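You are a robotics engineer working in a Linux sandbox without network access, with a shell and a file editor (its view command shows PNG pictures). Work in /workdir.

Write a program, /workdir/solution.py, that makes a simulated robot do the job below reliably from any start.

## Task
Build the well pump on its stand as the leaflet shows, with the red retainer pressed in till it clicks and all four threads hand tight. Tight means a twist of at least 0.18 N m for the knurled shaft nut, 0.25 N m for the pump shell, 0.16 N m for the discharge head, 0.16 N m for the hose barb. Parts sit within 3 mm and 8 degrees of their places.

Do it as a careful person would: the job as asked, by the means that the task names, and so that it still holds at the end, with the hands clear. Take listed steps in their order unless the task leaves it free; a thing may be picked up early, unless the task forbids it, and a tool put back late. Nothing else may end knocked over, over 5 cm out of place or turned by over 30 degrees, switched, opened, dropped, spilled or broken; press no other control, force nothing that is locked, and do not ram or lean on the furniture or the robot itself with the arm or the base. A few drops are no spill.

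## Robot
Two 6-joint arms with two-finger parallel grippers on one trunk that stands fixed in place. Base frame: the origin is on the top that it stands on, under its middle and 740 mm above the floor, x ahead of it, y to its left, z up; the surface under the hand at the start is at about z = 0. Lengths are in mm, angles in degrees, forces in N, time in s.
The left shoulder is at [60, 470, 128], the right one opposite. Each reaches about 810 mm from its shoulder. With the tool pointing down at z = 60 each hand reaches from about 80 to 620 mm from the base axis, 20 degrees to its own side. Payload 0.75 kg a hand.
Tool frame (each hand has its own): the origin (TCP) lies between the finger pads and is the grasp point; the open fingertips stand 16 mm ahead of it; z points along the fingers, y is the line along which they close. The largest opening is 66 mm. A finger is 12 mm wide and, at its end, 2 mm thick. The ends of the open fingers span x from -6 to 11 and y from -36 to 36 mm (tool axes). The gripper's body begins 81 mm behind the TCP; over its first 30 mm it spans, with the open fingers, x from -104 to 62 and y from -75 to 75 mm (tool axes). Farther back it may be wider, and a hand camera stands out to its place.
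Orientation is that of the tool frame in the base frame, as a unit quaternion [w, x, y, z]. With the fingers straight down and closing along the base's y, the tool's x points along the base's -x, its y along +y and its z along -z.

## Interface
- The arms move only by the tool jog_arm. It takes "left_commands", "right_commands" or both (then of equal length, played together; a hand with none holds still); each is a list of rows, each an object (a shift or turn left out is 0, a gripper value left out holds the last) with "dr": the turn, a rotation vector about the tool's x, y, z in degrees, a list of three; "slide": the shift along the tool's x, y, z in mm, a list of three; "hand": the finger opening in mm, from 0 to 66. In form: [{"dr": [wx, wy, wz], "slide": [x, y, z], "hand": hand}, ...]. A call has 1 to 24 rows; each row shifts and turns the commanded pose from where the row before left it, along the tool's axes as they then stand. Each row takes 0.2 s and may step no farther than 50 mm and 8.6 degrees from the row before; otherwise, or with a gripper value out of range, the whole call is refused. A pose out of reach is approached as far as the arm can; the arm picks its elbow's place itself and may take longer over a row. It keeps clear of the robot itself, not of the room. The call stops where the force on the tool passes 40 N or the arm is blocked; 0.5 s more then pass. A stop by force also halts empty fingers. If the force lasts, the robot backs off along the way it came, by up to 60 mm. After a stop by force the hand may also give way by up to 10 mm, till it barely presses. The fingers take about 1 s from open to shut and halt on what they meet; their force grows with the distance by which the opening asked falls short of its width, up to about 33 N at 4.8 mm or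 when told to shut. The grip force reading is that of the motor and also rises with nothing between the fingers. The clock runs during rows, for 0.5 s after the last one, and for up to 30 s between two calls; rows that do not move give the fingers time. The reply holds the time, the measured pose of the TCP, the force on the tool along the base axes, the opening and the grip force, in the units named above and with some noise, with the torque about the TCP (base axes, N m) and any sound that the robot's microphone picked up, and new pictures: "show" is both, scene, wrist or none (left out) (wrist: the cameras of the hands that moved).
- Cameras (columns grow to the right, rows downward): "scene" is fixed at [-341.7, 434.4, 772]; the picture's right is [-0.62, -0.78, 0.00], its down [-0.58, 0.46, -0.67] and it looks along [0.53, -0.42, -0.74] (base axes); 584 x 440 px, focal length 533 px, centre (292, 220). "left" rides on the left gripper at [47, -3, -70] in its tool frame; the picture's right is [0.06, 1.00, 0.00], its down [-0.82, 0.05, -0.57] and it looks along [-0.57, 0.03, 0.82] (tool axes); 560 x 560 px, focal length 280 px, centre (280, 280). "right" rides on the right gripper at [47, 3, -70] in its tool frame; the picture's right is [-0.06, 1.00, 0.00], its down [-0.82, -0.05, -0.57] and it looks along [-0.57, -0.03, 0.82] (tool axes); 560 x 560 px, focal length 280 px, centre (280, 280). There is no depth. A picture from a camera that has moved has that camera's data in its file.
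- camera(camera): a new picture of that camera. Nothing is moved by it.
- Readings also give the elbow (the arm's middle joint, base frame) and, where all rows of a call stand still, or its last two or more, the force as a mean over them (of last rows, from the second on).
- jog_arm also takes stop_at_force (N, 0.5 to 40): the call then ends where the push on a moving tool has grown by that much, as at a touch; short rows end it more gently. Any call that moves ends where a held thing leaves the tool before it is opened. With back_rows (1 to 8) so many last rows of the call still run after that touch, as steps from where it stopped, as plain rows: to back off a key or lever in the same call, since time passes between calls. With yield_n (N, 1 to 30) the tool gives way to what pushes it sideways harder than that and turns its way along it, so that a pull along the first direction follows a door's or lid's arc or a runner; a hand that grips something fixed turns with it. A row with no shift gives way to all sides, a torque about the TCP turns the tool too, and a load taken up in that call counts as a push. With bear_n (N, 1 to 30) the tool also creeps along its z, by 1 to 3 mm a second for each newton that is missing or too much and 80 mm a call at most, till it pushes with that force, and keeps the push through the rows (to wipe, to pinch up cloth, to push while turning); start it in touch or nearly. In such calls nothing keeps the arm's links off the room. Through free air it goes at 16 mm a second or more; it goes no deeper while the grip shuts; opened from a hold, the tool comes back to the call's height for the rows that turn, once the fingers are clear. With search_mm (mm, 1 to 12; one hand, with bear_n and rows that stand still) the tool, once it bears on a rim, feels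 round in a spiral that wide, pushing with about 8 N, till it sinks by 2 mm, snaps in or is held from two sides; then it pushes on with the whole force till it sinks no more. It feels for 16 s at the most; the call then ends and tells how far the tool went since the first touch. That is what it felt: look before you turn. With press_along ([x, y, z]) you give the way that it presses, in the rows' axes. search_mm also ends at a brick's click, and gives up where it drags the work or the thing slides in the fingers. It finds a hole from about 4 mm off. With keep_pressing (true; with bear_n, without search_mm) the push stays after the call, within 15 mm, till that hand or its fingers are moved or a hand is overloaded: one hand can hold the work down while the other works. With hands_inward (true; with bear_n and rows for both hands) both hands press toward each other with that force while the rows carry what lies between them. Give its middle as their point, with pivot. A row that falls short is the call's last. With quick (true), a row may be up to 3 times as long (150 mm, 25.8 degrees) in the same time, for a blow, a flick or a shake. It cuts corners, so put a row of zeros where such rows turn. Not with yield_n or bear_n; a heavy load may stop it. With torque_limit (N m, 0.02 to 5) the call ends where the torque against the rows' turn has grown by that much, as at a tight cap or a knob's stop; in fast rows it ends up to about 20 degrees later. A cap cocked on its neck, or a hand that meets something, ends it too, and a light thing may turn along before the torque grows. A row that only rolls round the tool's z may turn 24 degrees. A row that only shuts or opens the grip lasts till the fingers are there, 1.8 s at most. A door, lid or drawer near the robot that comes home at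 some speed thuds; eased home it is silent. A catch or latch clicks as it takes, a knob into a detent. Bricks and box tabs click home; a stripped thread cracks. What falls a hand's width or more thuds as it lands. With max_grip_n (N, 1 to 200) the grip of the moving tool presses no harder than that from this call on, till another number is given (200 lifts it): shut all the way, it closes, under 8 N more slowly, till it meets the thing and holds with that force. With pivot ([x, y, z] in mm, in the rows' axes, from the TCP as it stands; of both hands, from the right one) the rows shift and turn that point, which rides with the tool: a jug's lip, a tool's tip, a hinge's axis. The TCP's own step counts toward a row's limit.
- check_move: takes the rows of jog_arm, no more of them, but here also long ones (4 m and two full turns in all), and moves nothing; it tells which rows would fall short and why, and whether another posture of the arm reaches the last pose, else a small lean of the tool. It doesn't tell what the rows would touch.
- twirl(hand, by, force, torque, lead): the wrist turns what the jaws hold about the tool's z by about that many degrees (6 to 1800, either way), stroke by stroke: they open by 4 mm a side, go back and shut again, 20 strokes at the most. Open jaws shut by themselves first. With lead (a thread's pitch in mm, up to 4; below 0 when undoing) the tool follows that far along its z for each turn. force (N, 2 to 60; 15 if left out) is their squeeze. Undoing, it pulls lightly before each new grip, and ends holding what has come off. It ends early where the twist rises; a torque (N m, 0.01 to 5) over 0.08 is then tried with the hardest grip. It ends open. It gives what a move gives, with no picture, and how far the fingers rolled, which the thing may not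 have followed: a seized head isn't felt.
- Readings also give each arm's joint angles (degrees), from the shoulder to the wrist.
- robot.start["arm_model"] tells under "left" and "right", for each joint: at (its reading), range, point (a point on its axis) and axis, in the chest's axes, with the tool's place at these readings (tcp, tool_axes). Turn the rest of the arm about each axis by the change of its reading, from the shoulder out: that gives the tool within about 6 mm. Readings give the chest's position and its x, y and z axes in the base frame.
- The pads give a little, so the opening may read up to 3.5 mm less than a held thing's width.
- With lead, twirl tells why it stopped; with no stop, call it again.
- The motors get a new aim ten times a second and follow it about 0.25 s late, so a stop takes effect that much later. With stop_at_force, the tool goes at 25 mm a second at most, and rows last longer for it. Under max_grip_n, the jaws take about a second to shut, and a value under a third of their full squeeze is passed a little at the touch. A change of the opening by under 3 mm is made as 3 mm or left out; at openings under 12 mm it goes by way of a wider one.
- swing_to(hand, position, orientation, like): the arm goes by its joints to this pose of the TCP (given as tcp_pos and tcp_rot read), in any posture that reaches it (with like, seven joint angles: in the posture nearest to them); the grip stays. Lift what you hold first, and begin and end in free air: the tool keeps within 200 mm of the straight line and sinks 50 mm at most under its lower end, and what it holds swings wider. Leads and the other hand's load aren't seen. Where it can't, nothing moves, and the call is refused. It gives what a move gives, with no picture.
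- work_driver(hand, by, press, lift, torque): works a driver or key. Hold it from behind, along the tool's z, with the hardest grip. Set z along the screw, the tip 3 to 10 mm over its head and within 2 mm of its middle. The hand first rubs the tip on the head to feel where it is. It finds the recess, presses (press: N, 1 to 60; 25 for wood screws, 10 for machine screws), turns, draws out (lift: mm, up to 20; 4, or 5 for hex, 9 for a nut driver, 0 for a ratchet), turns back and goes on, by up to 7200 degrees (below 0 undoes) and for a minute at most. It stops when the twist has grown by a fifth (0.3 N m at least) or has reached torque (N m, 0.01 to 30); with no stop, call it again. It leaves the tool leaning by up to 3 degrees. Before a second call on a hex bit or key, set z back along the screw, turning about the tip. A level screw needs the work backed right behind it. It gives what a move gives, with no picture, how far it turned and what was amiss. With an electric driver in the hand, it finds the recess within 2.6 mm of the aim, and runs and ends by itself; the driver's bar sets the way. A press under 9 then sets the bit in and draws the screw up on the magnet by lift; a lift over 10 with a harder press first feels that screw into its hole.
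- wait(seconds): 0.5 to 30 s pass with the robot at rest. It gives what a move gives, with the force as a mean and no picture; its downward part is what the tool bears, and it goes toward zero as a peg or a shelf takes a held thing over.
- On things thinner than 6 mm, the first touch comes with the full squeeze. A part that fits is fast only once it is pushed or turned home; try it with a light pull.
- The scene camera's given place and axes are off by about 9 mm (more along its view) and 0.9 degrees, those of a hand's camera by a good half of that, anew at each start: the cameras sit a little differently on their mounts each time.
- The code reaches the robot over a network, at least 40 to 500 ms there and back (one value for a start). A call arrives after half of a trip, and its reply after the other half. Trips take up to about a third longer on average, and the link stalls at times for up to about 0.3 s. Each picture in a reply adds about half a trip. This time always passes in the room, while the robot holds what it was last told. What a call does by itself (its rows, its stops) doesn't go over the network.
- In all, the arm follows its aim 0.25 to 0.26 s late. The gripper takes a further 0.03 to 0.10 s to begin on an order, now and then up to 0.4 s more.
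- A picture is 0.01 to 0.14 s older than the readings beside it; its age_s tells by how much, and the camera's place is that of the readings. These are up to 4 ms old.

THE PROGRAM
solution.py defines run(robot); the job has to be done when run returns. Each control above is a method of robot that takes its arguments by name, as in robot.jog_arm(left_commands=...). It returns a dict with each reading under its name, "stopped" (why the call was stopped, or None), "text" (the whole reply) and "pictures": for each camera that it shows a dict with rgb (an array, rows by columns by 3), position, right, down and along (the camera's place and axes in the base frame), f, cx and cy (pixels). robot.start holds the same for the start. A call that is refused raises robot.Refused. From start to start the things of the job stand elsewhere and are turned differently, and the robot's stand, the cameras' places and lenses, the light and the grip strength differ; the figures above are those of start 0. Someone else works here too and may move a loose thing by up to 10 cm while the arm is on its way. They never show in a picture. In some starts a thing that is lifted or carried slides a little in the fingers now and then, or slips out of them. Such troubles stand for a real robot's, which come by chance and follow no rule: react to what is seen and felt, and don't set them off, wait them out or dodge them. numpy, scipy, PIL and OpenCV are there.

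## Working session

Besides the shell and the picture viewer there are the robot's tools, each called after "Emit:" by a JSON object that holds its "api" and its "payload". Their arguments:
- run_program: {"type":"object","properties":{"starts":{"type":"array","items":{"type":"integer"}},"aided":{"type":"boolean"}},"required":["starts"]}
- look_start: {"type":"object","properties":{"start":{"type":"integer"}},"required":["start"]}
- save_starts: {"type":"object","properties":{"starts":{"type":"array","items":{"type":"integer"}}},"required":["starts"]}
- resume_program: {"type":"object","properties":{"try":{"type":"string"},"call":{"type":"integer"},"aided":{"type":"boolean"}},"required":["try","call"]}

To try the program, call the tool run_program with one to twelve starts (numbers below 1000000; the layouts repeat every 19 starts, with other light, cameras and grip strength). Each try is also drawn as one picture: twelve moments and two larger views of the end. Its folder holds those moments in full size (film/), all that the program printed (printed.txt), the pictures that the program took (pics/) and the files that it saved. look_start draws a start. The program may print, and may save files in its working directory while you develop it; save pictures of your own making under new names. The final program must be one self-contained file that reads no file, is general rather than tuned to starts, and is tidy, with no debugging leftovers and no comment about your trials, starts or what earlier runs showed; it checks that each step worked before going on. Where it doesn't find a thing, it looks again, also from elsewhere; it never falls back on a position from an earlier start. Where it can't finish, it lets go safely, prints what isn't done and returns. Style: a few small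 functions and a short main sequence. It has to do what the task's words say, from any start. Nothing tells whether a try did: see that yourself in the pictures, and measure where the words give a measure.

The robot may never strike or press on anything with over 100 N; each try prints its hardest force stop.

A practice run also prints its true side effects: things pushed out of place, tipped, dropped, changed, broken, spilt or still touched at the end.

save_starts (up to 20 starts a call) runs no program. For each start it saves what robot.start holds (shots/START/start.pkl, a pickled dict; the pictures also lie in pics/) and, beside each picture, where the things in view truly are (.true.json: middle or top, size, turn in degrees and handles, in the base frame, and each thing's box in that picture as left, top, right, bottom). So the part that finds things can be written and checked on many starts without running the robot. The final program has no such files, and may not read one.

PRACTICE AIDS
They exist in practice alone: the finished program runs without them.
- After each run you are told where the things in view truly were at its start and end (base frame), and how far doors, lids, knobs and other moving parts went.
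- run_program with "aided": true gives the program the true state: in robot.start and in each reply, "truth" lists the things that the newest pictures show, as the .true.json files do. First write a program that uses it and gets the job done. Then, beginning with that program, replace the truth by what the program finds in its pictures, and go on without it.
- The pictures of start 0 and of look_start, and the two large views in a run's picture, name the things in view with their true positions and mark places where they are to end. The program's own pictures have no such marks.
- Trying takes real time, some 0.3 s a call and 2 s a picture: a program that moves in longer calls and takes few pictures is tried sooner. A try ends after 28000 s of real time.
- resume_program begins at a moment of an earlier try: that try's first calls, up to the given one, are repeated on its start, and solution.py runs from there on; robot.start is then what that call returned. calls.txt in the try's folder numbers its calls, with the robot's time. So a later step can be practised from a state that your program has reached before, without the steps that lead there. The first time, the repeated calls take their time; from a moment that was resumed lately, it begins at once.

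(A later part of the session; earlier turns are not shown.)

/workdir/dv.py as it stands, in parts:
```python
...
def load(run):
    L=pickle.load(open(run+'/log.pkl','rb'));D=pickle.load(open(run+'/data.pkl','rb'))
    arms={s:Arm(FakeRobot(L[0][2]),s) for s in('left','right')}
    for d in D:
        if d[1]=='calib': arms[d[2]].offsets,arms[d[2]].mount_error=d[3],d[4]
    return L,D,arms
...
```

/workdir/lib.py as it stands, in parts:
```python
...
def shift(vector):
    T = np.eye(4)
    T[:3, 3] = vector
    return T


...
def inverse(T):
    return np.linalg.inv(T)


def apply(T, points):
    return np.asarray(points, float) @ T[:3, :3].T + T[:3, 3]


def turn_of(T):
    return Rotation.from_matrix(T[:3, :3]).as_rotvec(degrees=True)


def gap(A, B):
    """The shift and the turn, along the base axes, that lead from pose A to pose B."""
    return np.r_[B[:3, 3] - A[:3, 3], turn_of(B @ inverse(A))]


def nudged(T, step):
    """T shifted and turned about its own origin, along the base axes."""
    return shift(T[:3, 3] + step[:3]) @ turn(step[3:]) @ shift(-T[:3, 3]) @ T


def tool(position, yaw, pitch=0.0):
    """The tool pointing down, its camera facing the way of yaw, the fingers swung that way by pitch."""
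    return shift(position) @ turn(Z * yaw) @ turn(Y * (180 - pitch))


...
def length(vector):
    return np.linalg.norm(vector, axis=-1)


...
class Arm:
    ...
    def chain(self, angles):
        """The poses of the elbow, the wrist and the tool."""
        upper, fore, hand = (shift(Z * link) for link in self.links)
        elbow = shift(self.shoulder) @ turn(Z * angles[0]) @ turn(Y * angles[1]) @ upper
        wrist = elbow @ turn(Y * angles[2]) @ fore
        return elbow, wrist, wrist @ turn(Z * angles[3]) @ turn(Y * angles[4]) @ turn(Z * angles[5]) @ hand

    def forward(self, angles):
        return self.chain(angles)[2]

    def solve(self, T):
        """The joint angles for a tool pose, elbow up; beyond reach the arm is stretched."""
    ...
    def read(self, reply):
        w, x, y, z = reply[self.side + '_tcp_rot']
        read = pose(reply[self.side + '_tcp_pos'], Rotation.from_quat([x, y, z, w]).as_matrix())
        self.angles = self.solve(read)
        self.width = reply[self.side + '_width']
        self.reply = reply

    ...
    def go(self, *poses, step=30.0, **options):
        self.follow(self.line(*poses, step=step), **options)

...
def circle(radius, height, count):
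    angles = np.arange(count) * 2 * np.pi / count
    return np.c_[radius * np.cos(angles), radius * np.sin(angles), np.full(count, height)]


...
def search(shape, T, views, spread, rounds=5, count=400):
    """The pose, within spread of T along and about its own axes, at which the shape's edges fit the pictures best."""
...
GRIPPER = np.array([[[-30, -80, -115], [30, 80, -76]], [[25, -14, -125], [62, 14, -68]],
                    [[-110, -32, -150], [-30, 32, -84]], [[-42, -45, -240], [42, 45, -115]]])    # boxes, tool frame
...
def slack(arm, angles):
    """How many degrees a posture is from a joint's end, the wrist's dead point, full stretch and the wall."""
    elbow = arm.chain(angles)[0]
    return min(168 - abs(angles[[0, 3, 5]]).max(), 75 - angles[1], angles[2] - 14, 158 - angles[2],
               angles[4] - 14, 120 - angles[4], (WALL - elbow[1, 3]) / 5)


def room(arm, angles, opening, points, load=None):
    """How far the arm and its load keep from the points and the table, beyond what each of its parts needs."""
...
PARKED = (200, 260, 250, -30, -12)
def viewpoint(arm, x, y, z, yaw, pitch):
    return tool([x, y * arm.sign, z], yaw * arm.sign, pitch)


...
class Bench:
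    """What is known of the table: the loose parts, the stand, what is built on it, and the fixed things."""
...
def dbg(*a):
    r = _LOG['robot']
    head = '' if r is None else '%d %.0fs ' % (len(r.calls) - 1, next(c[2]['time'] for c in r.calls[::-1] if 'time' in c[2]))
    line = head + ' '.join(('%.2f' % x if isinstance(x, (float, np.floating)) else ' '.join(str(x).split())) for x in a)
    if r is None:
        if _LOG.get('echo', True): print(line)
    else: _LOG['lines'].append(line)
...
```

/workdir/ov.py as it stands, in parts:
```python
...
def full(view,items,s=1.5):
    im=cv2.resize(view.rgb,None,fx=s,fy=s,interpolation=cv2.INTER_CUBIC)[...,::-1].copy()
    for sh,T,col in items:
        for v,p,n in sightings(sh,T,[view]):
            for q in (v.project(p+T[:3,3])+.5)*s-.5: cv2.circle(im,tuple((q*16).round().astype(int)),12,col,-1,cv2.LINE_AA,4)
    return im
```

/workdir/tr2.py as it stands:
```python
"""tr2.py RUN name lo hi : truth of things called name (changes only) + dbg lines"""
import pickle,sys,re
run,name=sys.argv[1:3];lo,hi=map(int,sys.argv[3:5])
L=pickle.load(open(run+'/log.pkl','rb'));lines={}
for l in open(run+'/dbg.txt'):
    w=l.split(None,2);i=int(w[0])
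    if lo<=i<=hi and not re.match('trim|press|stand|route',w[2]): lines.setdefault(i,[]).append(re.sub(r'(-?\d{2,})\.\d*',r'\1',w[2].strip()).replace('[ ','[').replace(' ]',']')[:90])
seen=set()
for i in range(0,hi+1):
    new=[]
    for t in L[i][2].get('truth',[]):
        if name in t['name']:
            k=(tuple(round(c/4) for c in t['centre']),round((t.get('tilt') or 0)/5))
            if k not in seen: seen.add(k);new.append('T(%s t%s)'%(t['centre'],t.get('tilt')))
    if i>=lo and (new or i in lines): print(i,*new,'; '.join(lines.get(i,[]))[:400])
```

```bash
cd /workdir && grep -h "CUT" runs/043_*/dbg.txt | cut -c1-330 | head -20; grep -h "CUT" runs/04[01]_*/dbg.txt | grep reach | cut -c1-330 | head; python - <<'E'
import pickle,numpy as np
np.set_printoptions(precision=1,suppress=True,linewidth=200)
for r,ii in (('043_start22',(371,372,373,581,582,679,680)),('043_start24',(549,550,565,566))):
    L=pickle.load(open('runs/%s/log.pkl'%r,'rb'))
    for i in ii: print(r,i,L[i][2]['right_joint angles'],L[i][2]['right_tcp_pos'],L[i][2]['right_elbow'])
m=L[0][2]['arm_model']['right'];print(m)
E
```

```text
372 1208s CUT right ["right hand out of reach, approached as far as the arm can: row 3 (row 3: the arm would meet the robot's body; short by 4.0 mm and 0.0 degrees)"]
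373 1212s CUT right ["right hand out of reach, approached as far as the arm can: row 2 (row 2: the arm would meet the robot's body; short by 4.0 mm and 3.0 degrees)"]
582 1798s CUT right ["right hand out of reach, approached as far as the arm can: row 1 (row 1: the arm would meet the robot's body; short by 3.0 mm and 0.0 degrees)"]
680 2034s CUT right ["right hand out of reach, approached as far as the arm can: row 1 (row 1: the arm would meet the robot's body; short by 3.0 mm and 0.0 degrees)"]
550 1421s CUT right ["right hand out of reach, approached as far as the arm can: row 21 (row 21: the arm would meet the robot's body; short by 5.0 mm and 0.0 degrees)"]
566 1469s CUT right ["right hand out of reach, approached as far as the arm can: row 9 (row 9: the arm would meet the robot's body; short by 5.0 mm and 0.0 degrees)"]
583 1518s CUT right ["right hand out of reach, approached as far as the arm can: row 18 (row 18: the arm would meet the robot's body; short by 7.0 mm and 1.0 degrees)"]
600 1566s CUT right ["right hand out of reach, approached as far as the arm can: row 8 (row 8: the arm would meet the robot's body; short by 3.0 mm and 0.0 degrees)"]
616 1612s CUT right ["right hand out of reach, approached as far as the arm can: row 12 (row 12: the arm would meet the robot's body; short by 7.0 mm and 1.0 degrees)"]
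632 1658s CUT right ["right hand out of reach, approached as far as the arm can: row 9 (row 9: the arm would meet the robot's body; short by 9.0 mm and 1.0 degrees)"]
648 1707s CUT right ["right hand out of reach, approached as far as the arm can: row 11 (row 11: the arm would meet the robot's body; short by 12.0 mm and 1.0 degrees)"]
326 712s CUT left ["left hand out of reach, approached as far as the arm can: row 5 (row 5: the arm would meet the robot's body; short by 6.0 mm and 0.0 degrees)"]
394 808s CUT left ['left hand out of reach, approached as far as the arm can: row 2 (row 2: joint 5 at its end (1 is at the shoulder); short by 5.0 mm and 3.0 degrees)']
396 810s CUT left ['left hand out of reach, approached as far as the arm can: row 1 (row 1: joint 5 at its end (1 is at the shoulder); short by 9.0 mm and 4.0 degrees)']
397 811s CUT left ['left hand out of reach, approached as far as the arm can: row 1 (row 1: joint 5 at its end (1 is at the shoulder); short by 4.0 mm and 1.0 degrees)']
398 812s CUT left ['left hand out of reach, approached as far as the arm can: row 1 (row 1: joint 5 at its end (1 is at the shoulder); short by 5.0 mm and 1.0 degrees)']
401 816s CUT left ['left hand out of reach, approached as far as the arm can: row 1 (row 1: joint 5 at its end (1 is at the shoulder); short by 4.0 mm and 2.0 degrees)']
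408 832s CUT left ['left hand out of reach, approached as far as the arm can: row 1 (row 1: joint 5 at its end (1 is at the shoulder); short by 22.0 mm and 1.0 degrees)']
654 1328s CUT right ["right hand out of reach, approached as far as the arm can: row 4 (row 4: the arm would meet the robot's body; short by 4.0 mm and 0.0 degrees)"]
671 1378s CUT right ["right hand out of reach, approached as far as the arm can: row 4 (row 4: the arm would meet the robot's body; short by 7.0 mm and 0.0 degrees)"]
661 1293s CUT right ["right hand out of reach, approached as far as the arm can: row 4 (row 4: the arm would meet the robot's body; short by 12.0 mm and 0.0 degrees)"]
043_start22 371 [-8.1, -6.0, 0.0, 147.4, 39.8, 79.4, -150.8] [196.5, -362.5, 75.4] [88.0, -474.1, 433.0]
043_start22 372 [-9.6, -0.3, 0.0, 148.3, 40.3, 76.4, -155.7] [195.7, -365.5, 55.8] [116.8, -479.9, 428.0]
043_start22 373 [-5.8, -4.0, 0.0, 147.1, 35.8, 77.7, -147.8] [188.6, -367.9, 62.6] [98.1, -474.1, 431.0]
043_start22 581 [2.5, -3.3, 0.0, 148.2, 33.1, 70.2, -153.8] [179.9, -362.1, 39.5] [101.8, -468.0, 430.9]
043_start22 582 [2.5, -3.2, 0.0, 148.2, 33.1, 70.2, -153.8] [179.7, -362.1, 39.5] [101.8, -468.0, 430.9]
043_start22 679 [4.4, -5.6, 0.0, 149.8, 35.0, 70.5, -152.8] [170.7, -353.0, 44.8] [90.0, -467.8, 432.1]
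043_start22 680 [4.4, -5.6, 0.0, 149.8, 35.0, 70.5, -152.8] [170.5, -353.0, 44.8] [90.0, -467.8, 432.1]
043_start24 549 [52.0, -14.0, 0.0, 100.5, 8.6, 103.7, 24.3] [190.6, -256.0, 257.5] [51.0, -481.9, 433.9]
043_start24 550 [110.9, -41.5, 0.0, 154.5, -9.0, 64.7, 1.5] [39.6, -337.6, 77.7] [114.7, -614.1, 391.9]
043_start24 565 [87.7, -12.5, 0.0, 100.9, 0.3, 103.2, -16.4] [69.0, -217.4, 246.6] [60.3, -477.1, 434.1]
043_start24 566 [110.4, -41.9, 0.0, 154.7, -9.4, 64.4, 1.5] [41.9, -336.8, 77.5] [113.9, -616.0, 391.2]
{'at': [55.62, 38.0, 0.0, 33.3, 0.16, 110.13, 55.17], 'range': [[-175.0, 175.0], [-104.0, 70.0], [0.0, 0.0], [2.0, 178.0], [-175.0, 175.0], [-105.0, 126.0], [-175.0, 175.0]], 'point': [[60.0, -470.0, -48.0], [60.0, -470.0, 0.0], [60.0, -470.0, 0.0], [190.8, -278.8, 199.8], [297.8, -122.5, 263.9], [351.2, -44.3, 295.9], [349.5, -46.3, 191.2]], 'axis': [[0.0, 0.0, 1.0], [-0.8253, 0.5647, 0.0], [0.0, 0.0, 0.0], [-0.8253, 0.5647, 0.0], [0.5349, 0.7818, 0.3205], [-0.8258, 0.5639, 0.0026], [-0.0163, -0.0192, -0.9997]], 'slides': [False, False, False, False, False, False, False], 'tcp': [348.1, -48.1, 96.3], 'tool_axes': [[-0.9998, -0.0079, 0.0156], [-0.0082, 0.9998, -0.0191], [-0.0155, -0.0192, -0.9997]]}
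```

```bash
cd /workdir
cat > e6.py <<'E'
def _probe(robot):
    bench = Bench(robot); rng = np.random.default_rng(int(abs(robot.start['left_tcp_pos'][0])*10)); out = []
    for arm in bench.arms:
        arm.go(shift([-20, 0, 25]) @ arm.pose, viewpoint(arm, *PARKED))
    for arm in bench.arms:
        n = 0
        while n < 330:
            p = [rng.uniform(-60, 330), arm.sign * rng.uniform(40, 480), rng.uniform(15, 90)]
            T = tool(p, rng.uniform(0, 360), rng.uniform(-40, 55))
            a = arm.solve(T)
            if slack(arm, a) < 0: continue
            r = room(arm, a, 50, bench.fixed)
            if r < -5: continue
            if a[2] < 130 and (r > 12 or length(p[:2]) > 190): continue
            up = arm.solve(shift([0, 0, 150]) @ T)
            if slack(arm, up) < -3: up = arm.solve(shift([0, 0, 60]) @ T)
            path = list(np.linspace(arm.command, up, 13)[1:]) + [arm.solve(nudged(arm.forward(up), gap(arm.forward(up), T) * k / 10)) for k in range(1, 11)]
            rows, last = [], arm.forward(arm.command)
            for q in path:
                move = inverse(last) @ arm.forward(q); last = arm.forward(q)
                rows.append({'slide': move[:3, 3].tolist(), 'dr': turn_of(move).tolist()})
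            try: rep = robot.check_move(**{arm.side + '_commands': rows}); text = rep['text']
            except robot.Refused as e: text = 'REFUSED %s' % e
            out.append((arm.side, path, text)); n += 1
    pickle.dump(out, open('probe.pkl', 'wb'))
    print(Counter(t[:25] for _, _, t in out).most_common(3))
run = _probe
E
python build.py -x e6.py
```

```text
(no output)
```

Emit:
{"api": "run_program", "payload": {"starts": [0,1], "aided": true}}

```text
start 0: the program ran to its end; ended at 47 s after 662 calls; force stops 0; side effects: none; picture: runs/044_start0/film.png
truly, at the start (base frame, mm): pump stand middle [195.0, -36.0, 93.0], turned -82.0 degrees; impeller middle [95.0, 284.0, 18.0], turned 66.0 degrees; diffuser middle [243.0, 352.0, 17.0], turned 162.0 degrees; impeller middle [97.0, 215.0, 18.0], turned -90.0 degrees; diffuser middle [247.0, 215.0, 19.0], turned -90.0 degrees; impeller middle [114.0, 119.0, 18.0], turned 12.0 degrees; diffuser middle [247.0, 133.0, 19.0], turned -90.0 degrees; impeller middle [29.0, 321.0, 18.0], turned -173.0 degrees; diffuser middle [173.0, 297.0, 19.0], turned -90.0 degrees; impeller middle [23.0, 215.0, 18.0], turned -90.0 degrees; diffuser middle [173.0, 215.0, 19.0], turned -90.0 degrees; inlet screen middle [61.0, -181.0, 21.0], turned -61.0 degrees; bearing sleeve middle [173.0, 160.0, 14.0], turned 19.0 degrees; valve poppet middle [129.0, -181.0, 29.0], turned -89.0 degrees; knurled shaft nut middle [-12.0, 127.0, 14.0], turned 169.0 degrees; pump shell middle [220.0, -269.0, 86.0], turned -89.0 degrees
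truly, at the end (base frame, mm): pump stand middle [195.0, -36.0, 93.0], turned -82.0 degrees; impeller middle [95.0, 284.0, 18.0], turned 66.0 degrees; diffuser middle [243.0, 352.0, 17.0], turned 162.0 degrees; impeller middle [97.0, 215.0, 18.0], turned -90.0 degrees; diffuser middle [247.0, 215.0, 19.0], turned -90.0 degrees; impeller middle [114.0, 119.0, 18.0], turned 12.0 degrees; diffuser middle [247.0, 133.0, 19.0], turned -90.0 degrees; impeller middle [29.0, 321.0, 18.0], turned -173.0 degrees; diffuser middle [173.0, 297.0, 19.0], turned -90.0 degrees; impeller middle [23.0, 215.0, 18.0], turned -90.0 degrees; diffuser middle [173.0, 215.0, 19.0], turned -90.0 degrees; inlet screen middle [61.0, -181.0, 21.0], turned -61.0 degrees; bearing sleeve middle [173.0, 160.0, 14.0], turned 19.0 degrees; valve poppet middle [129.0, -181.0, 29.0], turned -89.0 degrees; knurled shaft nut middle [-12.0, 127.0, 14.0], turned 169.0 degrees; pump shell middle [220.0, -269.0, 86.0], turned -89.0 degrees
[('every row is in reach', 490), ('right hand would fall sho', 89), ('left hand would fall shor', 81)]

start 1: the program ran to its end; ended at 204 s after 662 calls; force stops 0; side effects: none; picture: runs/044_start1/film.png
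truly, at the start (base frame, mm): pump stand middle [156.0, -13.0, 93.0], turned 154.0 degrees; impeller middle [111.0, 324.0, 18.0], turned 97.0 degrees; diffuser middle [238.0, 358.0, 16.0], turned 87.0 degrees; impeller middle [102.0, 207.0, 18.0], turned -50.0 degrees; diffuser middle [247.0, 215.0, 19.0], turned -90.0 degrees; impeller middle [97.0, 133.0, 18.0], turned -90.0 degrees; diffuser middle [247.0, 133.0, 19.0], turned -90.0 degrees; impeller middle [23.0, 297.0, 18.0], turned -90.0 degrees; diffuser middle [173.0, 297.0, 19.0], turned -90.0 degrees; impeller middle [23.0, 215.0, 18.0], turned -90.0 degrees; diffuser middle [173.0, 215.0, 19.0], turned -90.0 degrees; inlet screen middle [44.0, -171.0, 21.0], turned -92.0 degrees; bearing sleeve middle [141.0, 117.0, 14.0], turned 11.0 degrees; valve poppet middle [134.0, -173.0, 29.0], turned -92.0 degrees; knurled shaft nut middle [-2.0, 164.0, 14.0], turned -159.0 degrees; pump shell middle [199.0, -348.0, 28.0], turned 2.0 degrees
truly, at the end (base frame, mm): pump stand middle [156.0, -13.0, 93.0], turned 154.0 degrees; impeller middle [111.0, 324.0, 18.0], turned 97.0 degrees; diffuser middle [238.0, 358.0, 16.0], turned 87.0 degrees; impeller middle [102.0, 207.0, 18.0], turned -50.0 degrees; diffuser middle [247.0, 215.0, 19.0], turned -90.0 degrees; impeller middle [97.0, 133.0, 18.0], turned -90.0 degrees; diffuser middle [247.0, 133.0, 19.0], turned -90.0 degrees; impeller middle [23.0, 297.0, 18.0], turned -90.0 degrees; diffuser middle [173.0, 297.0, 19.0], turned -90.0 degrees; impeller middle [23.0, 215.0, 18.0], turned -90.0 degrees; diffuser middle [173.0, 215.0, 19.0], turned -90.0 degrees; inlet screen middle [44.0, -171.0, 21.0], turned -92.0 degrees; bearing sleeve middle [141.0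, 117.0, 14.0], turned 11.0 degrees; valve poppet middle [134.0, -173.0, 29.0], turned -92.0 degrees; knurled shaft nut middle [-2.0, 164.0, 14.0], turned -159.0 degrees; pump shell middle [199.0, -348.0, 28.0], turned 2.0 degrees
[('every row is in reach', 479), ('right hand would fall sho', 107), ('left hand would fall shor', 74)]
```

```bash
cd /workdir && cat > tmp/pr.py <<'E'
import pickle,re,sys,numpy as np
sys.path.insert(0,'/workdir')
from lib import *
from collections import Counter
np.set_printoptions(precision=0,suppress=True,linewidth=200)
P=pickle.load(open('runs/044_start0/probe.pkl','rb'))+pickle.load(open('runs/044_start1/probe.pkl','rb'))
bad=[p for p in P if not p[2].startswith('every')]
print(bad[0][2]);print(bad[5][2])
print(Counter(re.sub(r'\d+(\.\d+)?','N',t)[:120] for _,_,t in bad).most_common(8))
E
python tmp/pr.py
```

```text
right hand would fall short: row 20, 21, 22 (row 20: the arm would meet the robot's body; short by 16.0 mm and 0.0 degrees; no clear posture reaches the last pose from here; it does with the tool turned by [-21.0, -15.0, 15.0] degrees about the base axes)
right hand would fall short: row 21, 22 (row 21: the arm would meet the robot's body; short by 14.0 mm and 0.0 degrees; no clear posture reaches the last pose from here)
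[("right hand would fall short: row N, N, N (row N: the arm would meet the robot's body; short by N mm and N degrees; no cl", 52), ("right hand would fall short: row N, N (row N: the arm would meet the robot's body; short by N mm and N degrees; no clear", 39), ("right hand would fall short: row N (row N: the arm would meet the robot's body; short by N mm and N degrees; no clear po", 36), ("left hand would fall short: row N, N (row N: the arm would meet the robot's body; short by N mm and N degrees; no clear ", 27), ("right hand would fall short: row N, N, N, N, N (row N: the arm would meet the robot's body; short by N mm and N degrees;", 24), ("right hand would fall short: row N, N, N, N (row N: the arm would meet the robot's body; short by N mm and N degrees; no", 20), ("left hand would fall short: row N, N, N (row N: the arm would meet the robot's body; short by N mm and N degrees; no cle", 20), ("right hand would fall short: row N, N, N, N, N, N (row N: the arm would meet the robot's body; short by N mm and N degre", 16)]
```

```bash
cd /workdir && cat > tmp/pr.py <<'E'
import pickle,re,sys,numpy as np
sys.path.insert(0,'/workdir')
from lib import *
from collections import Counter
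np.set_printoptions(precision=0,suppress=True,linewidth=200)
class R: start=pickle.load(open('runs/044_start0/log.pkl','rb'))[0][2]
bench=Bench(R);A={a.side:a for a in bench.arms}
P=pickle.load(open('runs/044_start0/probe.pkl','rb'))+pickle.load(open('runs/044_start1/probe.pkl','rb'))
S=[]
for side,path,t in P:
    if t.startswith('every'): S.append((side,path[-1],0));continue
    m=re.search(r'\(row (\d+): ([^;]*);',t);k=int(m[1])
    if 'body' not in m[2]: print(m[2],path[k-1]);continue
    S.append((side,path[k-1],1))
    if k>1: S.append((side,path[k-2],0))
pickle.dump(S,open('tmp/S.pkl','wb'))
def boxd(arm,a,pts):
    local=apply(inverse(arm.forward(a)),pts)
    d=np.maximum(GRIPPER[:,0]-local[:,None],local[:,None]-GRIPPER[:,1])
    return (length(np.maximum(d,0))+np.minimum(d.max(2),0))
rows=[]
for side,a,b in S:
    arm=A[side];el=arm.chain(a)[0][:3,3]
    up=np.linspace(arm.shoulder,el,16);col=np.linspace(arm.shoulder*(1,1,0),arm.shoulder,8);tr=np.linspace([0,0,0],[0,0,130],8)
    rows.append((b,boxd(arm,a,up).min(),boxd(arm,a,col).min(),boxd(arm,a,tr).min(),room(arm,a,50,bench.fixed),*a,boxd(arm,a,up).min(0).argmin()))
M=np.array(rows)
near=M[:,3]>M[:,1]
for nm,sel in (('own',near),('trunk',~near)):
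    print(nm,sel.sum(),M[sel,0].sum())
    for c,n in ((1,'upper'),(2,'col'),(3,'trunk'),(4,'room'),(7,'bend')):
        print(n,'bad',np.percentile(M[sel&(M[:,0]==1),c],[0,10,50,90,98,100]),'good',np.percentile(M[sel&(M[:,0]==0),c],[0,2,10,50,100]))
B=M[near&(M[:,0]==1)];print(B[B[:,1].argsort()[-15:]])
B=M[~near&(M[:,0]==1)];print(B[B[:,4].argsort()[-10:]])
E
python tmp/pr.py
```

```text
own 1378 311.0
upper bad [ 24.  63.  81. 102. 116. 129.] good [ 20.  61.  74. 107. 175.]
col bad [ 33.  68.  89. 111. 128. 132.] good [ 24.  65.  80. 112. 198.]
trunk bad [186. 224. 308. 428. 472. 512.] good [136. 160. 184. 277. 514.]
room bad [-4.  5. 17. 32. 38. 45.] good [-5.  2. 10. 32. 93.]
bend bad [126. 130. 136. 144. 151. 156.] good [123. 128. 131. 135. 156.]
trunk 293 40.0
upper bad [173. 192. 216. 238. 246. 250.] good [136. 150. 165. 222. 253.]
col bad [199. 250. 322. 362. 370. 370.] good [153. 163. 186. 283. 414.]
trunk bad [ 26.  35.  67. 137. 175. 176.] good [ 19.  27.  33.  48. 186.]
room bad [-43. -28.  -3.   3.   7.   8.] good [-29. -17.  -4.   5.  84.]
bend bad [ 62.  68.  85. 112. 127. 128.] good [ 46.  66.  76. 100. 136.]
[[   1.  108.  114.  319.   43.   43.   -6.  129.   -3.   83.   -6.    1.]
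 [   1.  110.  123.  255.   34. -133.   -7.  128.   -8.   89.  -14.    1.]
 [   1.  111.  120.  326.   42.   38.   -2.  128.    4.   86.    7.    1.]
 [   1.  111.  113.  198.   35.  -93.  -12.  132.    9.   79.   24.    0.]
 [   1.  112.  120.  305.   37.   43.   -5.  129.    8.   85.   13.    1.]
 [   1.  113.  118.  487.   31.  -19.   -7.  130.   12.   84.   21.    0.]
 [   1.  113.  122.  228.   32. -125.   -6.  128.  -15.   89.  -21.    0.]
 [   1.  114.  113.  375.   32.  -28.   -0.  136.   12.   60.   27.    0.]
 [   1.  116.  132.  315.   37.  155.   -2.  126.   -8.   91.  -12.    1.]
 [   1.  117.  129.  290.   32. -150.   -0.  127.   14.   90.   17.    1.]
 [   1.  118.  131.  222.   34. -126.   -3.  127.  -10.   89.  -15.    1.]
 [   1.  119.  132.  247.   33. -136.    4.  127.   12.   88.   14.    1.]
 [   1.  119.  129.  327.   38.  165.   -0.  126.  -16.   90.  -21.    0.]
 [   1.  121.  124.  288.   40.   51.   -4.  129.  -12.   81.  -21.    0.]
 [   1.  129.  130.  274.   42. -144.   -1.  130.   10.   71.   21.    1.]]
[[   1.  233.  303.   48.    0. -114.   26.   98.   36.   61. -109.    3.]
 [   1.  215.  306.   42.    1. -101.   19.  106.   20.   41.  -52.    3.]
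 [   1.  231.  316.   35.    1.   81.   30.   91.   30.   70.   61.    3.]
 [   1.  214.  272.   62.    2.  114.   19.  112.  -53.   41.  -82.    3.]
 [   1.  219.  271.   68.    2.  116.   22.  111.  -57.   49.  114.    3.]
 [   1.  199.  241.   66.    3.   84.   17.  117.   51.   17.  112.    3.]
 [   1.  241.  315.   37.    3.  -88.   26.   93.   -9.   60.  -92.    3.]
 [   1.  227.  279.   50.    5.  109.   22.  107.  -34.   47.   92.    3.]
 [   1.  231.  315.   66.    6.  -75.   33.   92.  -38.   73.  -55.    3.]
 [   1.  200.  368.   69.    8.  -73.   52.   68.  -34.   96.  140.    2.]]
```

```bash
cd /workdir && cat > tmp/pr2.py <<'E'
import pickle,re,sys,numpy as np
sys.path.insert(0,'/workdir')
from lib import *
np.set_printoptions(precision=0,suppress=True,linewidth=200)
class R: start=pickle.load(open('runs/044_start0/log.pkl','rb'))[0][2]
bench=Bench(R);A={a.side:a for a in bench.arms}
S=pickle.load(open('tmp/S.pkl','rb'))
im=np.full((700,1500,3),255,np.uint8)
for side,a,b in S:
    arm=A[side];T=arm.forward(a);p=T[:3,3];d=p-arm.shoulder
    if length(d[:2])>300: continue
    c=(0,0,255) if b else (0,170,0)
    cv2.circle(im,(int(length(d[:2])*2.4),int(690-p[2]*3)),2,c,-1)
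    cv2.circle(im,(int(1100+d[0]*1.3),int(500-d[1]*-arm.sign*1.3)),2,c,-1)
for r in range(0,301,50): cv2.putText(im,str(r),(int(r*2.4),695),0,.4,(0,0,0));cv2.putText(im,str(r),(0,690-r*3),0,.4,(0,0,0))
cv2.circle(im,(1100,500),130,(0,0,0));cv2.circle(im,(1100,500),260,(0,0,0))
cv2.imwrite('tmp/o.png',im)
E
python tmp/pr2.py
```

```text
(no output)
```

View /workdir/tmp/o.png

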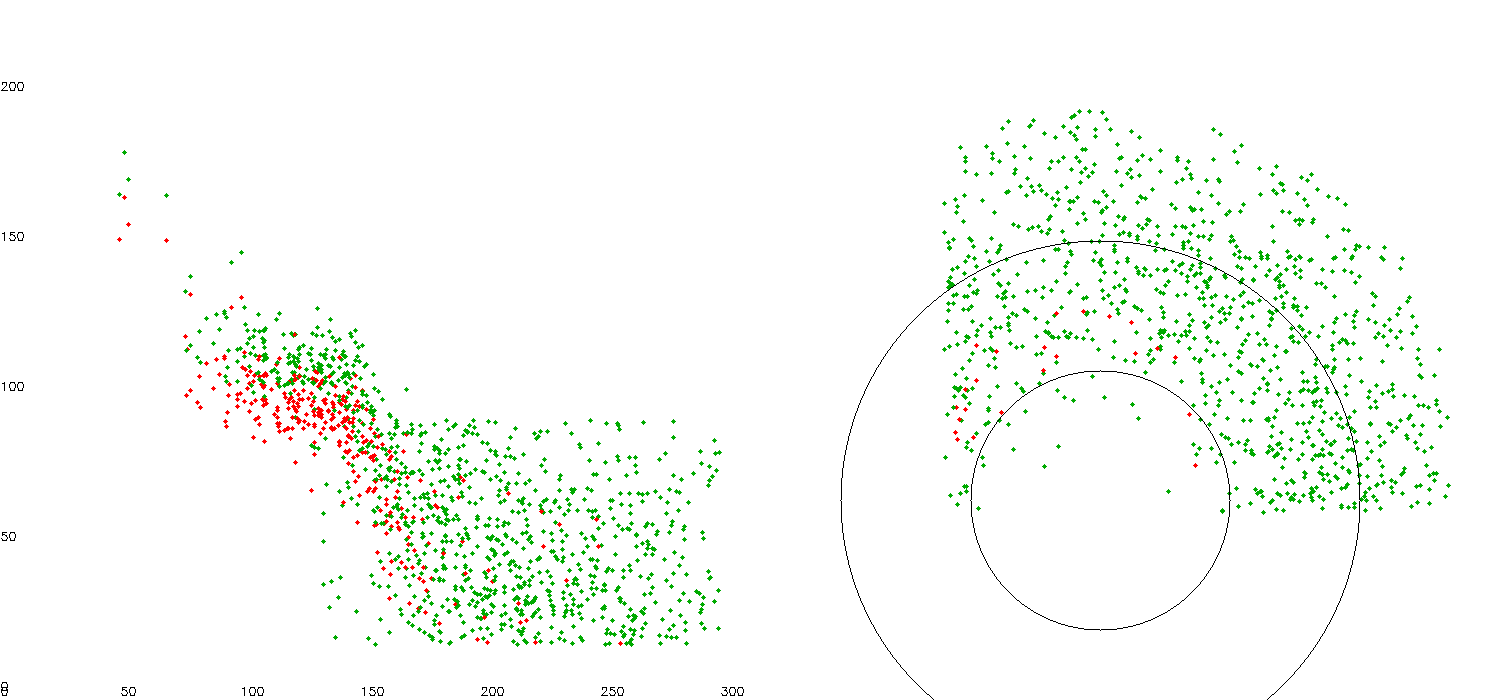

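```bash
cd /workdir && cat > tmp/pr3.py <<'E'
import pickle,re,sys,numpy as np
sys.path.insert(0,'/workdir')
from lib import *
np.set_printoptions(precision=0,suppress=True,linewidth=200)
class R: start=pickle.load(open('runs/044_start0/log.pkl','rb'))[0][2]
bench=Bench(R);A={a.side:a for a in bench.arms}
S=pickle.load(open('tmp/S.pkl','rb'))
D=[(A[s].forward(a),A[s],b,a) for s,a,b in S]
own=[d for d in D if length((d[0][:3,3]-d[1].shoulder)[:2])<260]
Ts=np.array([shift(-d[1].shoulder*(1,1,0))@d[0] for d in own]);y=np.array([d[2] for d in own])
from scipy.optimize import differential_evolution as de
def cyl(p,R,H):
    a=length(p[...,:2])-R;b=p[...,2]-H
    return np.hypot(np.maximum(a,0),np.maximum(b,0))+np.minimum(np.maximum(a,b),0)
def pts(P): return np.einsum('nij,kj->nki',Ts[:,:3,:3],np.array(P,float))+Ts[:,None,:3,3]
def dist(v):
    R,H,m,w,zt,bx,bz,br=v
    d1=cyl(pts([[0,w,zt],[0,-w,zt]]),R,H).min(1)-m
    d2=cyl(pts([[bx,0,bz]]),R,H).min(1)-br
    return np.minimum(d1,d2)
def loss(v): return np.mean(1/(1+np.exp(np.clip(-(2*y-1)*dist(v)/2,-30,30))))
r=de(loss,[(30,170),(0,160),(0,120),(0,60),(-60,20),(-120,60),(-200,0),(0,150)],seed=0,maxiter=150,tol=1e-4);print(r.x,r.fun)
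d=dist(r.x);print('bad',np.percentile(d[y==1],[0,10,50,90,95,98,100]),'good',np.percentile(d[y==0],[0,1,2,10,50]))
for i in np.where((y==1)&(d>6))[0]: print(own[i][1].side,d[i].round(),own[i][0][:3,3],own[i][3])
E
OMP_NUM_THREADS=1 python tmp/pr3.py
```

```text
[ 102.   79.   25.   32.   -1.  -46. -144.   81.] 0.15877470946619965
bad [-19. -12.  -1.  19.  29.  39.  62.] good [-9. -4. -3.  4. 29.]
right 32.0 [ -10. -303.   66.] [  60.  -12.  150.   53.   65. -134.]
right 47.0 [  89. -407.  150.] [ 28. -45. 135.  12.  98.  58.]
right 39.0 [ -51. -312.   70.] [  69.  -11.  154.   62.   64. -138.]
right 48.0 [  18. -444.  150.] [ 118.  -44.  135.    7.  102. -150.]
right 16.0 [ 194. -358.   27.] [ 75.   5. 140. -35.  61. -36.]
right 8.0 [ -30. -443.  110.] [-165.  -18.  135.  -14.   91.  -24.]
right 42.0 [ 265. -471.   36.] [-11. -23. 156.  34.  19. -50.]
right 13.0 [ 221. -410.   41.] [ 54.   2. 138. -32.  65. -37.]
right 28.0 [  14. -380.  131.] [158. -16. 133. -19.  97. -28.]
right 28.0 [ 256. -418.   16.] [ -27.   11.  143.   55.   56. -149.]
right 30.0 [ 147. -321.   46.] [ 80. -24. 150. -25.  44.  70.]
right 39.0 [  36. -272.   17.] [  70.   -5.  147.   44.   40. -112.]
right 23.0 [ 196. -352.   37.] [ 60.  -9. 142. -23.  51. 107.]
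right 6.0 [ -47. -409.  104.] [153. -23. 135.  -2.  79. -10.]
right 6.0 [ 205. -393.   70.] [ 74.   0. 138. -37.  76. 146.]
right 22.0 [ -17. -305.   61.] [152.  -9. 142. -38.  62. -54.]
right 6.0 [ -10. -340.  105.] [151.  -7. 131. -24.  85. 145.]
right 9.0 [ 199. -378.   53.] [ 35. -15. 140.  -1.  55.  82.]
right 12.0 [   4. -325.   66.] [ 97. -29. 146.  13.  55. -57.]
right 23.0 [ -34. -339.   56.] [154. -35. 154. -31.  48.  72.]
right 37.0 [ 263. -467.   40.] [ 46.   7. 144. -55.  62. 148.]
left 16.0 [-48. 408. 112.] [-147.  -17.  130.   -2.   85.   -5.]
left 38.0 [-22. 296.  71.] [-70.  -5. 143. -48.  67. 135.]
left 21.0 [-51. 418. 118.] [-113.  -10.  133.  -24.   93.  135.]
left 8.0 [-13. 321.  56.] [-87.   1. 133. -25.  71. 147.]
left 7.0 [-44. 400. 107.] [-133.   -7.  128.   -8.   89.  -14.]
left 17.0 [188. 351.  70.] [ -1.  -1. 138. -38.  73. 142.]
left 19.0 [-50. 351.  58.] [-144.   -1.  130.   10.   71.   21.]
left 9.0 [205. 387.  42.] [  7.   6. 136. -32.  69. 150.]
left 18.0 [181. 342.  57.] [-21. -10. 139. -26.  61. 121.]
left 11.0 [120. 313.  80.] [-120.    2.  139.   42.   80. -149.]
left 8.0 [167. 356.  67.] [-36. -10. 134.  -9.  68. -32.]
left 25.0 [-31. 437. 127.] [ 158.   -6.  132.   19.  101. -160.]
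left 21.0 [229. 416.  26.] [-18.  -8. 141.   1.  47. 108.]
left 17.0 [216. 411.  61.] [ -4. -22. 144. -18.  53.  77.]
left 13.0 [223. 461.  43.] [ -13.   -7.  137.    9.   59. -143.]
left 8.0 [-59. 355.  54.] [-99.   7. 133. -31.  75. 152.]
left 17.0 [160. 326.  37.] [ -63.   -9.  139.    8.   52. -114.]
left 9.0 [ 17. 371. 111.] [-137.   -4.  129.   13.   95. -165.]
left 11.0 [133. 444. 113.] [-27. -18. 134.   3.  93.   5.]
left 20.0 [235. 450.  36.] [ 11. -11. 143. -21.  50. 102.]
left 12.0 [ 17. 306.  85.] [-155.    4.  137.   41.   82. -150.]
left 12.0 [ -7. 313.  49.] [-77.   3. 136. -33.  69. -34.]
left 11.0 [-52. 383. 111.] [-158.  -20.  132.   12.   80. -138.]
right 10.0 [  34. -295.   41.] [ 116.  -18.  147.  -21.   45. -104.]
right 7.0 [ 136. -431.  109.] [ 40. -31. 138.  -5.  86. -22.]
right 7.0 [ 212. -412.   54.] [ 31. -18. 142. -10.  55. -96.]
right 24.0 [ 231. -420.   49.] [ -0. -15. 142.  19.  51.  89.]
right 29.0 [ 230. -445.   57.] [-23. -28. 151.  36.  49. -88.]
right 19.0 [ 238. -427.   22.] [-22.   5. 141.  40.  57.  38.]
right 7.0 [ 208. -398.   64.] [ 50.  -8. 136. -22.  67. -46.]
right 9.0 [ 186. -362.   66.] [ 38. -17. 138.   2.  60.  70.]
right 9.0 [ -33. -477.  111.] [ 165.  -25.  136.    9.   88. -157.]
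right 15.0 [  66. -313.   46.] [103. -26. 150. -16.  47.  58.]
right 8.0 [ -25. -390.  111.] [ 100.   -7.  132.   20.   92. -155.]
right 62.0 [  28. -429.  164.] [ 98. -51. 133.   8. 102.  62.]
right 53.0 [ 113. -464.  155.] [  1. -52. 135.   2.  98.  61.]
right 12.0 [ -52. -390.  104.] [150. -19. 132.  -4.  79. -17.]
right 8.0 [ -47. -465.  110.] [ 160.  -25.  135.    9.   84. -149.]
right 6.0 [ -57. -404.  103.] [153. -28. 136.  -2.  74. 149.]
right 6.0 [ 167. -360.   66.] [ 34. -27. 144.  11.  57. 118.]
right 21.0 [ 226. -436.   41.] [  9. -14. 142.   3.  50. 130.]
right 29.0 [  63. -391.  132.] [129.  -6. 133. -16. 104. 164.]
right 8.0 [  28. -386.  110.] [  90.  -11.  132.    9.   94. -166.]
right 7.0 [ -41. -362.   78.] [146. -34. 146. -11.  59.  49.]
right 18.0 [ -43. -344.   59.] [122. -22. 143.   7.  54. 131.]
right 21.0 [ 146. -314.   33.] [ 47. -12. 143.  17.  47.  92.]
right 7.0 [ -44. -391.  104.] [155.  -2. 126.  -8.  91. -12.]
right 9.0 [ -44. -348.   55.] [ 115.   -4.  134.   14.   68. -149.]
right 12.0 [ 197. -368.   51.] [ 66.  -0. 135. -27.  67. 142.]
right 15.0 [  -7. -431.  118.] [154. -37. 138.  -1.  89.  -8.]
right 8.0 [ 183. -384.   65.] [ 30. -26. 143.   5.  58. -41.]
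left 12.0 [ 79. 300.  29.] [-112.    1.  138.   28.   59.   39.]
left 32.0 [227. 380.  28.] [ -66.    7.  139.   42.   61. -144.]
left 45.0 [177. 319.  64.] [-101.  -17.  153.   58.   58. -125.]
left 13.0 [203. 396.  63.] [ -1. -27. 148. -26.  55. -95.]
left 10.0 [132. 398. 113.] [  6. -10. 137. -24.  95. 154.]
left 8.0 [172. 348.  73.] [ -5.  -9. 141. -36.  71. 135.]
left 26.0 [223. 468.  39.] [ -6. -20. 147.   6.  46. -33.]
left 15.0 [166. 337.  71.] [-14. -16. 143. -35.  64. 120.]
left 19.0 [136. 268.  29.] [-24.   5. 152. -75.  53. 151.]
left 32.0 [ -3. 260.  23.] [-70.   1. 150. -69.  44. 137.]
left 14.0 [216. 426.  30.] [-28.  -0. 136.  12.  60.  27.]
left 10.0 [216. 435.  40.] [-10. -13. 141.  -3.  54. -45.]
left 10.0 [-38. 333.  57.] [-157.   -3.  136.   28.   68. -139.]
left 27.0 [ -4. 297.  45.] [-158.   14.  138.   45.   73. -156.]
```

```bash
cd /workdir && cat > tmp/pr4.py <<'E'
exec(open('tmp/pr3.py').read().split("def dist")[0])
el=np.array([d[1].chain(d[3])[0][:3,3]-d[1].shoulder*(1,1,0) for d in own]);wr=np.array([d[1].chain(d[3])[1][:3,3]-d[1].shoulder*(1,1,0) for d in own])
sh=np.array([0,0,128.])
def seg(p,a,b):
    t=np.clip(((p-a)*(b-a)).sum(-1)/(((b-a)**2).sum(-1)+1e-9),0,1);return length(p-a-t[...,None]*(b-a))
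def m1(v):
    h0,h1,r1,z0,z1,r2,z2,z3=v
    a=seg(pts([[0,0,z] for z in np.linspace(z0,z1,8)]),np.array([0,0,h0]),np.array([0,0,h1])).min(1)-r1
    b=seg(pts([[0,0,z] for z in np.linspace(z2,z3,8)]),sh,el[:,None]).min(1)-r2
    return np.minimum(a,b)
def m2(v):
    h0,h1,r1,z0,x2,z2,r2,y3,z3,r3=v
    f=lambda P:seg(pts(P),np.array([0,0,h0]),np.array([0,0,h1])).min(1)
    return np.min([f([[0,0,z0]])-r1,f([[x2,0,z2]])-r2,f([[0,y3,z3],[0,-y3,z3]])-r3],axis=0)
for m,B in ((m1,[(-100,150),(-50,200),(50,250),(-200,20),(-200,20),(0,200),(-200,20),(-200,20)]),
            (m2,[(-100,150),(-50,200),(50,250),(-200,20),(-120,70),(-200,20),(0,250),(0,90),(-200,20),(0,250)])):
    def loss(v): return np.mean(1/(1+np.exp(np.clip(-(2*y-1)*m(v)/-2*-1*-1,-30,30))))
    def loss(v): return np.mean(1/(1+np.exp(np.clip(-(2*y-1)*m(v)/2,-30,30))))
    r=de(loss,B,seed=0,maxiter=200,tol=1e-4);print(r.x,r.fun)
    d=m(r.x);print('bad',np.percentile(d[y==1],[0,10,50,90,95,98,100]),'good',np.percentile(d[y==0],[0,1,2,10,50]))
E
OMP_NUM_THREADS=1 python tmp/pr4.py
```

```text
[  13.  -28.  183.  -46. -143.  122.  -91.  -79.] 0.21055255467964548
bad [-27. -12.   2.  13.  18.  32.  53.] good [-24. -14. -10.   1.  21.]
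[  -0.   17.  185. -119.  -55. -200.  208.   35.  -24.  148.] 0.18309046832989823
bad [-23. -11.   0.  12.  17.  20.  29.] good [-14.  -6.  -5.   2.  22.]
```

```bash
cd /workdir && cat ov.py dv.py | head -80; python - <<'E'
import pickle
L=pickle.load(open('/workdir/runs/044_start0/log.pkl','rb'))
print([ (k,str(v)[:60]) for k,v in L[10][2].items()])
import re,collections
P=pickle.load(open('/workdir/runs/044_start0/probe.pkl','rb'))
print(collections.Counter(re.sub(r'-?\d+(\.\d+)?','N',re.sub(r'row \d+(, \d+)*','row',t)) for _,_,t in P).most_common(12))
E
```

```text
"""ov.py RUN call step side [part]: overlay of the stand fit in one picture"""
from dv import *
def state(run,name):
    L=pickle.load(open(run+'/log.pkl','rb'));D=pickle.load(open(run+'/data.pkl','rb'))
    return L,restore(FakeRobot(L[0][2]),[d[3] for d in D if d[1]=='state' and d[2]==name][0])
def view_at(L,arm,i):
    j=i
    while arm.side+'_tcp_rot' not in L[j][2]: j-=1
    arm.read(L[j][2]);arm.reply=L[i][2];return arm.look()
def full(view,items,s=1.5):
    im=cv2.resize(view.rgb,None,fx=s,fy=s,interpolation=cv2.INTER_CUBIC)[...,::-1].copy()
    for sh,T,col in items:
        for v,p,n in sightings(sh,T,[view]):
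            for q in (v.project(p+T[:3,3])+.5)*s-.5: cv2.circle(im,tuple((q*16).round().astype(int)),12,col,-1,cv2.LINE_AA,4)
    return im
"""offline helpers"""
import pickle,sys,json,glob,re
import lib
from lib import *
class FakeRobot:
    def __init__(s,start): s.start=start
def load(run):
    L=pickle.load(open(run+'/log.pkl','rb'));D=pickle.load(open(run+'/data.pkl','rb'))
    arms={s:Arm(FakeRobot(L[0][2]),s) for s in('left','right')}
    for d in D:
        if d[1]=='calib': arms[d[2]].offsets,arms[d[2]].mount_error=d[3],d[4]
    return L,D,arms
class Lazy:
    def __init__(s,*a): s.a=a
    def __call__(s): return View(*s.a)
def shots(L,arm,lo=1,hi=1e9):
    out={};arm.angles=np.zeros(6)
    for i,(n,k,r) in enumerate(L):
        if arm.side+'_tcp_pos' in r: arm.read(r)
        if lo<=i<=hi and arm.side in r.get('pictures',{}): out[i]=Lazy(arm,arm.angles.copy(),arm.width,r['pictures'][arm.side])
    return out
def truth(s):
    T={}
    for f in glob.glob(f'shots/{s}/pics/*.true.json'):
        for t in json.load(open(f))['things']: T[(t['name'],tuple(t['centre']))]=t
    return list(T.values())
def crop(view,shape,T,size=300,draw=True,pad=1.3,others=()):
    c=apply(T,[0,0,shape.height/2]);u=view.project(c);R=np.hypot(shape.radius,shape.height/2)*pad*view.f/max(((c-view.eye)@view.camera[:3,2]),30)
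    s=size/2/R;M=np.array([[-s,0,size/2+s*u[0]],[0,-s,size/2+s*u[1]]])
    im=cv2.warpAffine(view.rgb,M,(size,size),flags=cv2.INTER_CUBIC)[...,::-1].copy()
    if draw:
        for sh,TT,col in ((shape,T,(0,255,0)),)+tuple(others):
          for v,p,n in sightings(sh,TT,[view]):
            for q in v.project(p+TT[:3,3])@M[:,:2].T+M[:,2]: cv2.circle(im,tuple((q*16).round().astype(int)),10,col,-1,cv2.LINE_AA,4)
    return im
def label(im,t): cv2.putText(im,t,(3,14),0,.45,(0,0,0),3);cv2.putText(im,t,(3,14),0,.45,(255,255,255),1);return im
def tile(ims,cols,out='tmp/m.png'):
    h=max(i.shape[0] for i in ims);w=max(i.shape[1] for i in ims);W=np.zeros((h*((len(ims)+cols-1)//cols),w*cols,3),np.uint8)
    for j,i in enumerate(ims): W[h*(j//cols):h*(j//cols)+i.shape[0],w*(j%cols):w*(j%cols)+i.shape[1]]=i
    cv2.imwrite(out,W)
def plane(v,o,a,b,ra,rb,s,grid=10):
    A,B=np.meshgrid(np.arange(ra[0],ra[1],1/s),np.arange(rb[1],rb[0],-1/s))
    uv=v.project(np.array(o)+A[...,None]*a+B[...,None]*b).astype(np.float32)
    im=cv2.remap(v.rgb,uv[...,0],uv[...,1],cv2.INTER_CUBIC)[...,::-1].copy()
    if grid:
        for g in range(-500,500,grid):
            if ra[0]<g<ra[1]: x=int(round((g-ra[0])*s));im[::4,x]=(0,255,0);cv2.putText(im,str(g),(x-8,10),0,.35,(0,255,255))
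            if rb[0]<g<rb[1]: y=int(round((rb[1]-g)*s));im[y,::4]=(0,255,0);cv2.putText(im,str(g),(0,y+3),0,.35,(0,255,255))
    return im
def sideview(v,T,r,z0,z1,s,grid=5):
    d=v.eye-T[:3,3];a=np.cross(T[:3,2],d);a/=length(a);return plane(v,T[:3,3],a,T[:3,2],(-r,r),(z0,z1),s,grid)
def state(run,name):
    d=[d for d in pickle.load(open(run+'/data.pkl','rb')) if d[1]=='state' and d[2]==name][-1]
    return restore(None,d[3])
def rshots(run,arm,lo=1,hi=1e9): return shots(pickle.load(open(run+'/log.pkl','rb')),arm,lo,hi)
def plot(panels,w=1100,h=130,out='tmp/m.png'):
    ims=[]
    for curves in panels:
        im=np.full((h,w,3),255,np.uint8);lo=min(np.min(c) for c in curves);hi=max(np.max(c) for c in curves)+1e-6
        y=lambda v:(h-8-(np.asarray(v)-lo)/(hi-lo)*(h-16))
        if lo<0<hi: cv2.line(im,(0,int(y(0))),(w,int(y(0))),(200,200,200))
        for c,col in zip(curves,((255,0,0),(0,0,255),(0,150,0),(0,0,0))):
            P=np.c_[np.linspace(45,w-5,len(c)),y(c)].astype(np.int32);cv2.polylines(im,[P],False,col,1,cv2.LINE_AA)
            for p in P: cv2.circle(im,tuple(p),2,col,-1)
        cv2.putText(im,'%.2f'%hi,(0,12),0,.4,0);cv2.putText(im,'%.2f'%lo,(0,h-4),0,.4,0);im[-1]=0;ims.append(im)
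[('stopped', 'None'), ('text', 'every row is in reach'), ('every row is in reach', ''), ('truth', "[{'name': 'pump stand', 'centre': [195.0, -36.0, 93.0], 'siz"), ('pictures', '{}')]
[('every row is in reach', 490), ("right hand would fall short: row (row: the arm would meet the robot's body; short by N mm and N degrees; no clear posture reaches the last pose from here)", 52), ("left hand would fall short: row (row: the arm would meet the robot's body; short by N mm and N degrees; no clear posture reaches the last pose from here)", 44), ("left hand would fall short: row (row: the arm would meet the robot's body; short by N mm and N degrees; no clear posture reaches the last pose from here; it does with the tool turned by [N, N, N] degrees about the base axes)", 35), ("right hand would fall short: row (row: the arm would meet the robot's body; short by N mm and N degrees; no clear posture reaches the last pose from here; it does with the tool turned by [N, N, N] degrees about the base axes)", 32), ("right hand would fall short: row (row: the arm would meet the robot's body; short by N mm and N degrees; another posture of the arm reaches the last pose)", 5), ("left hand would fall short: row (row: the arm would meet the robot's body; short by N mm and N degrees; another posture of the arm reaches the last pose)", 2)]
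```

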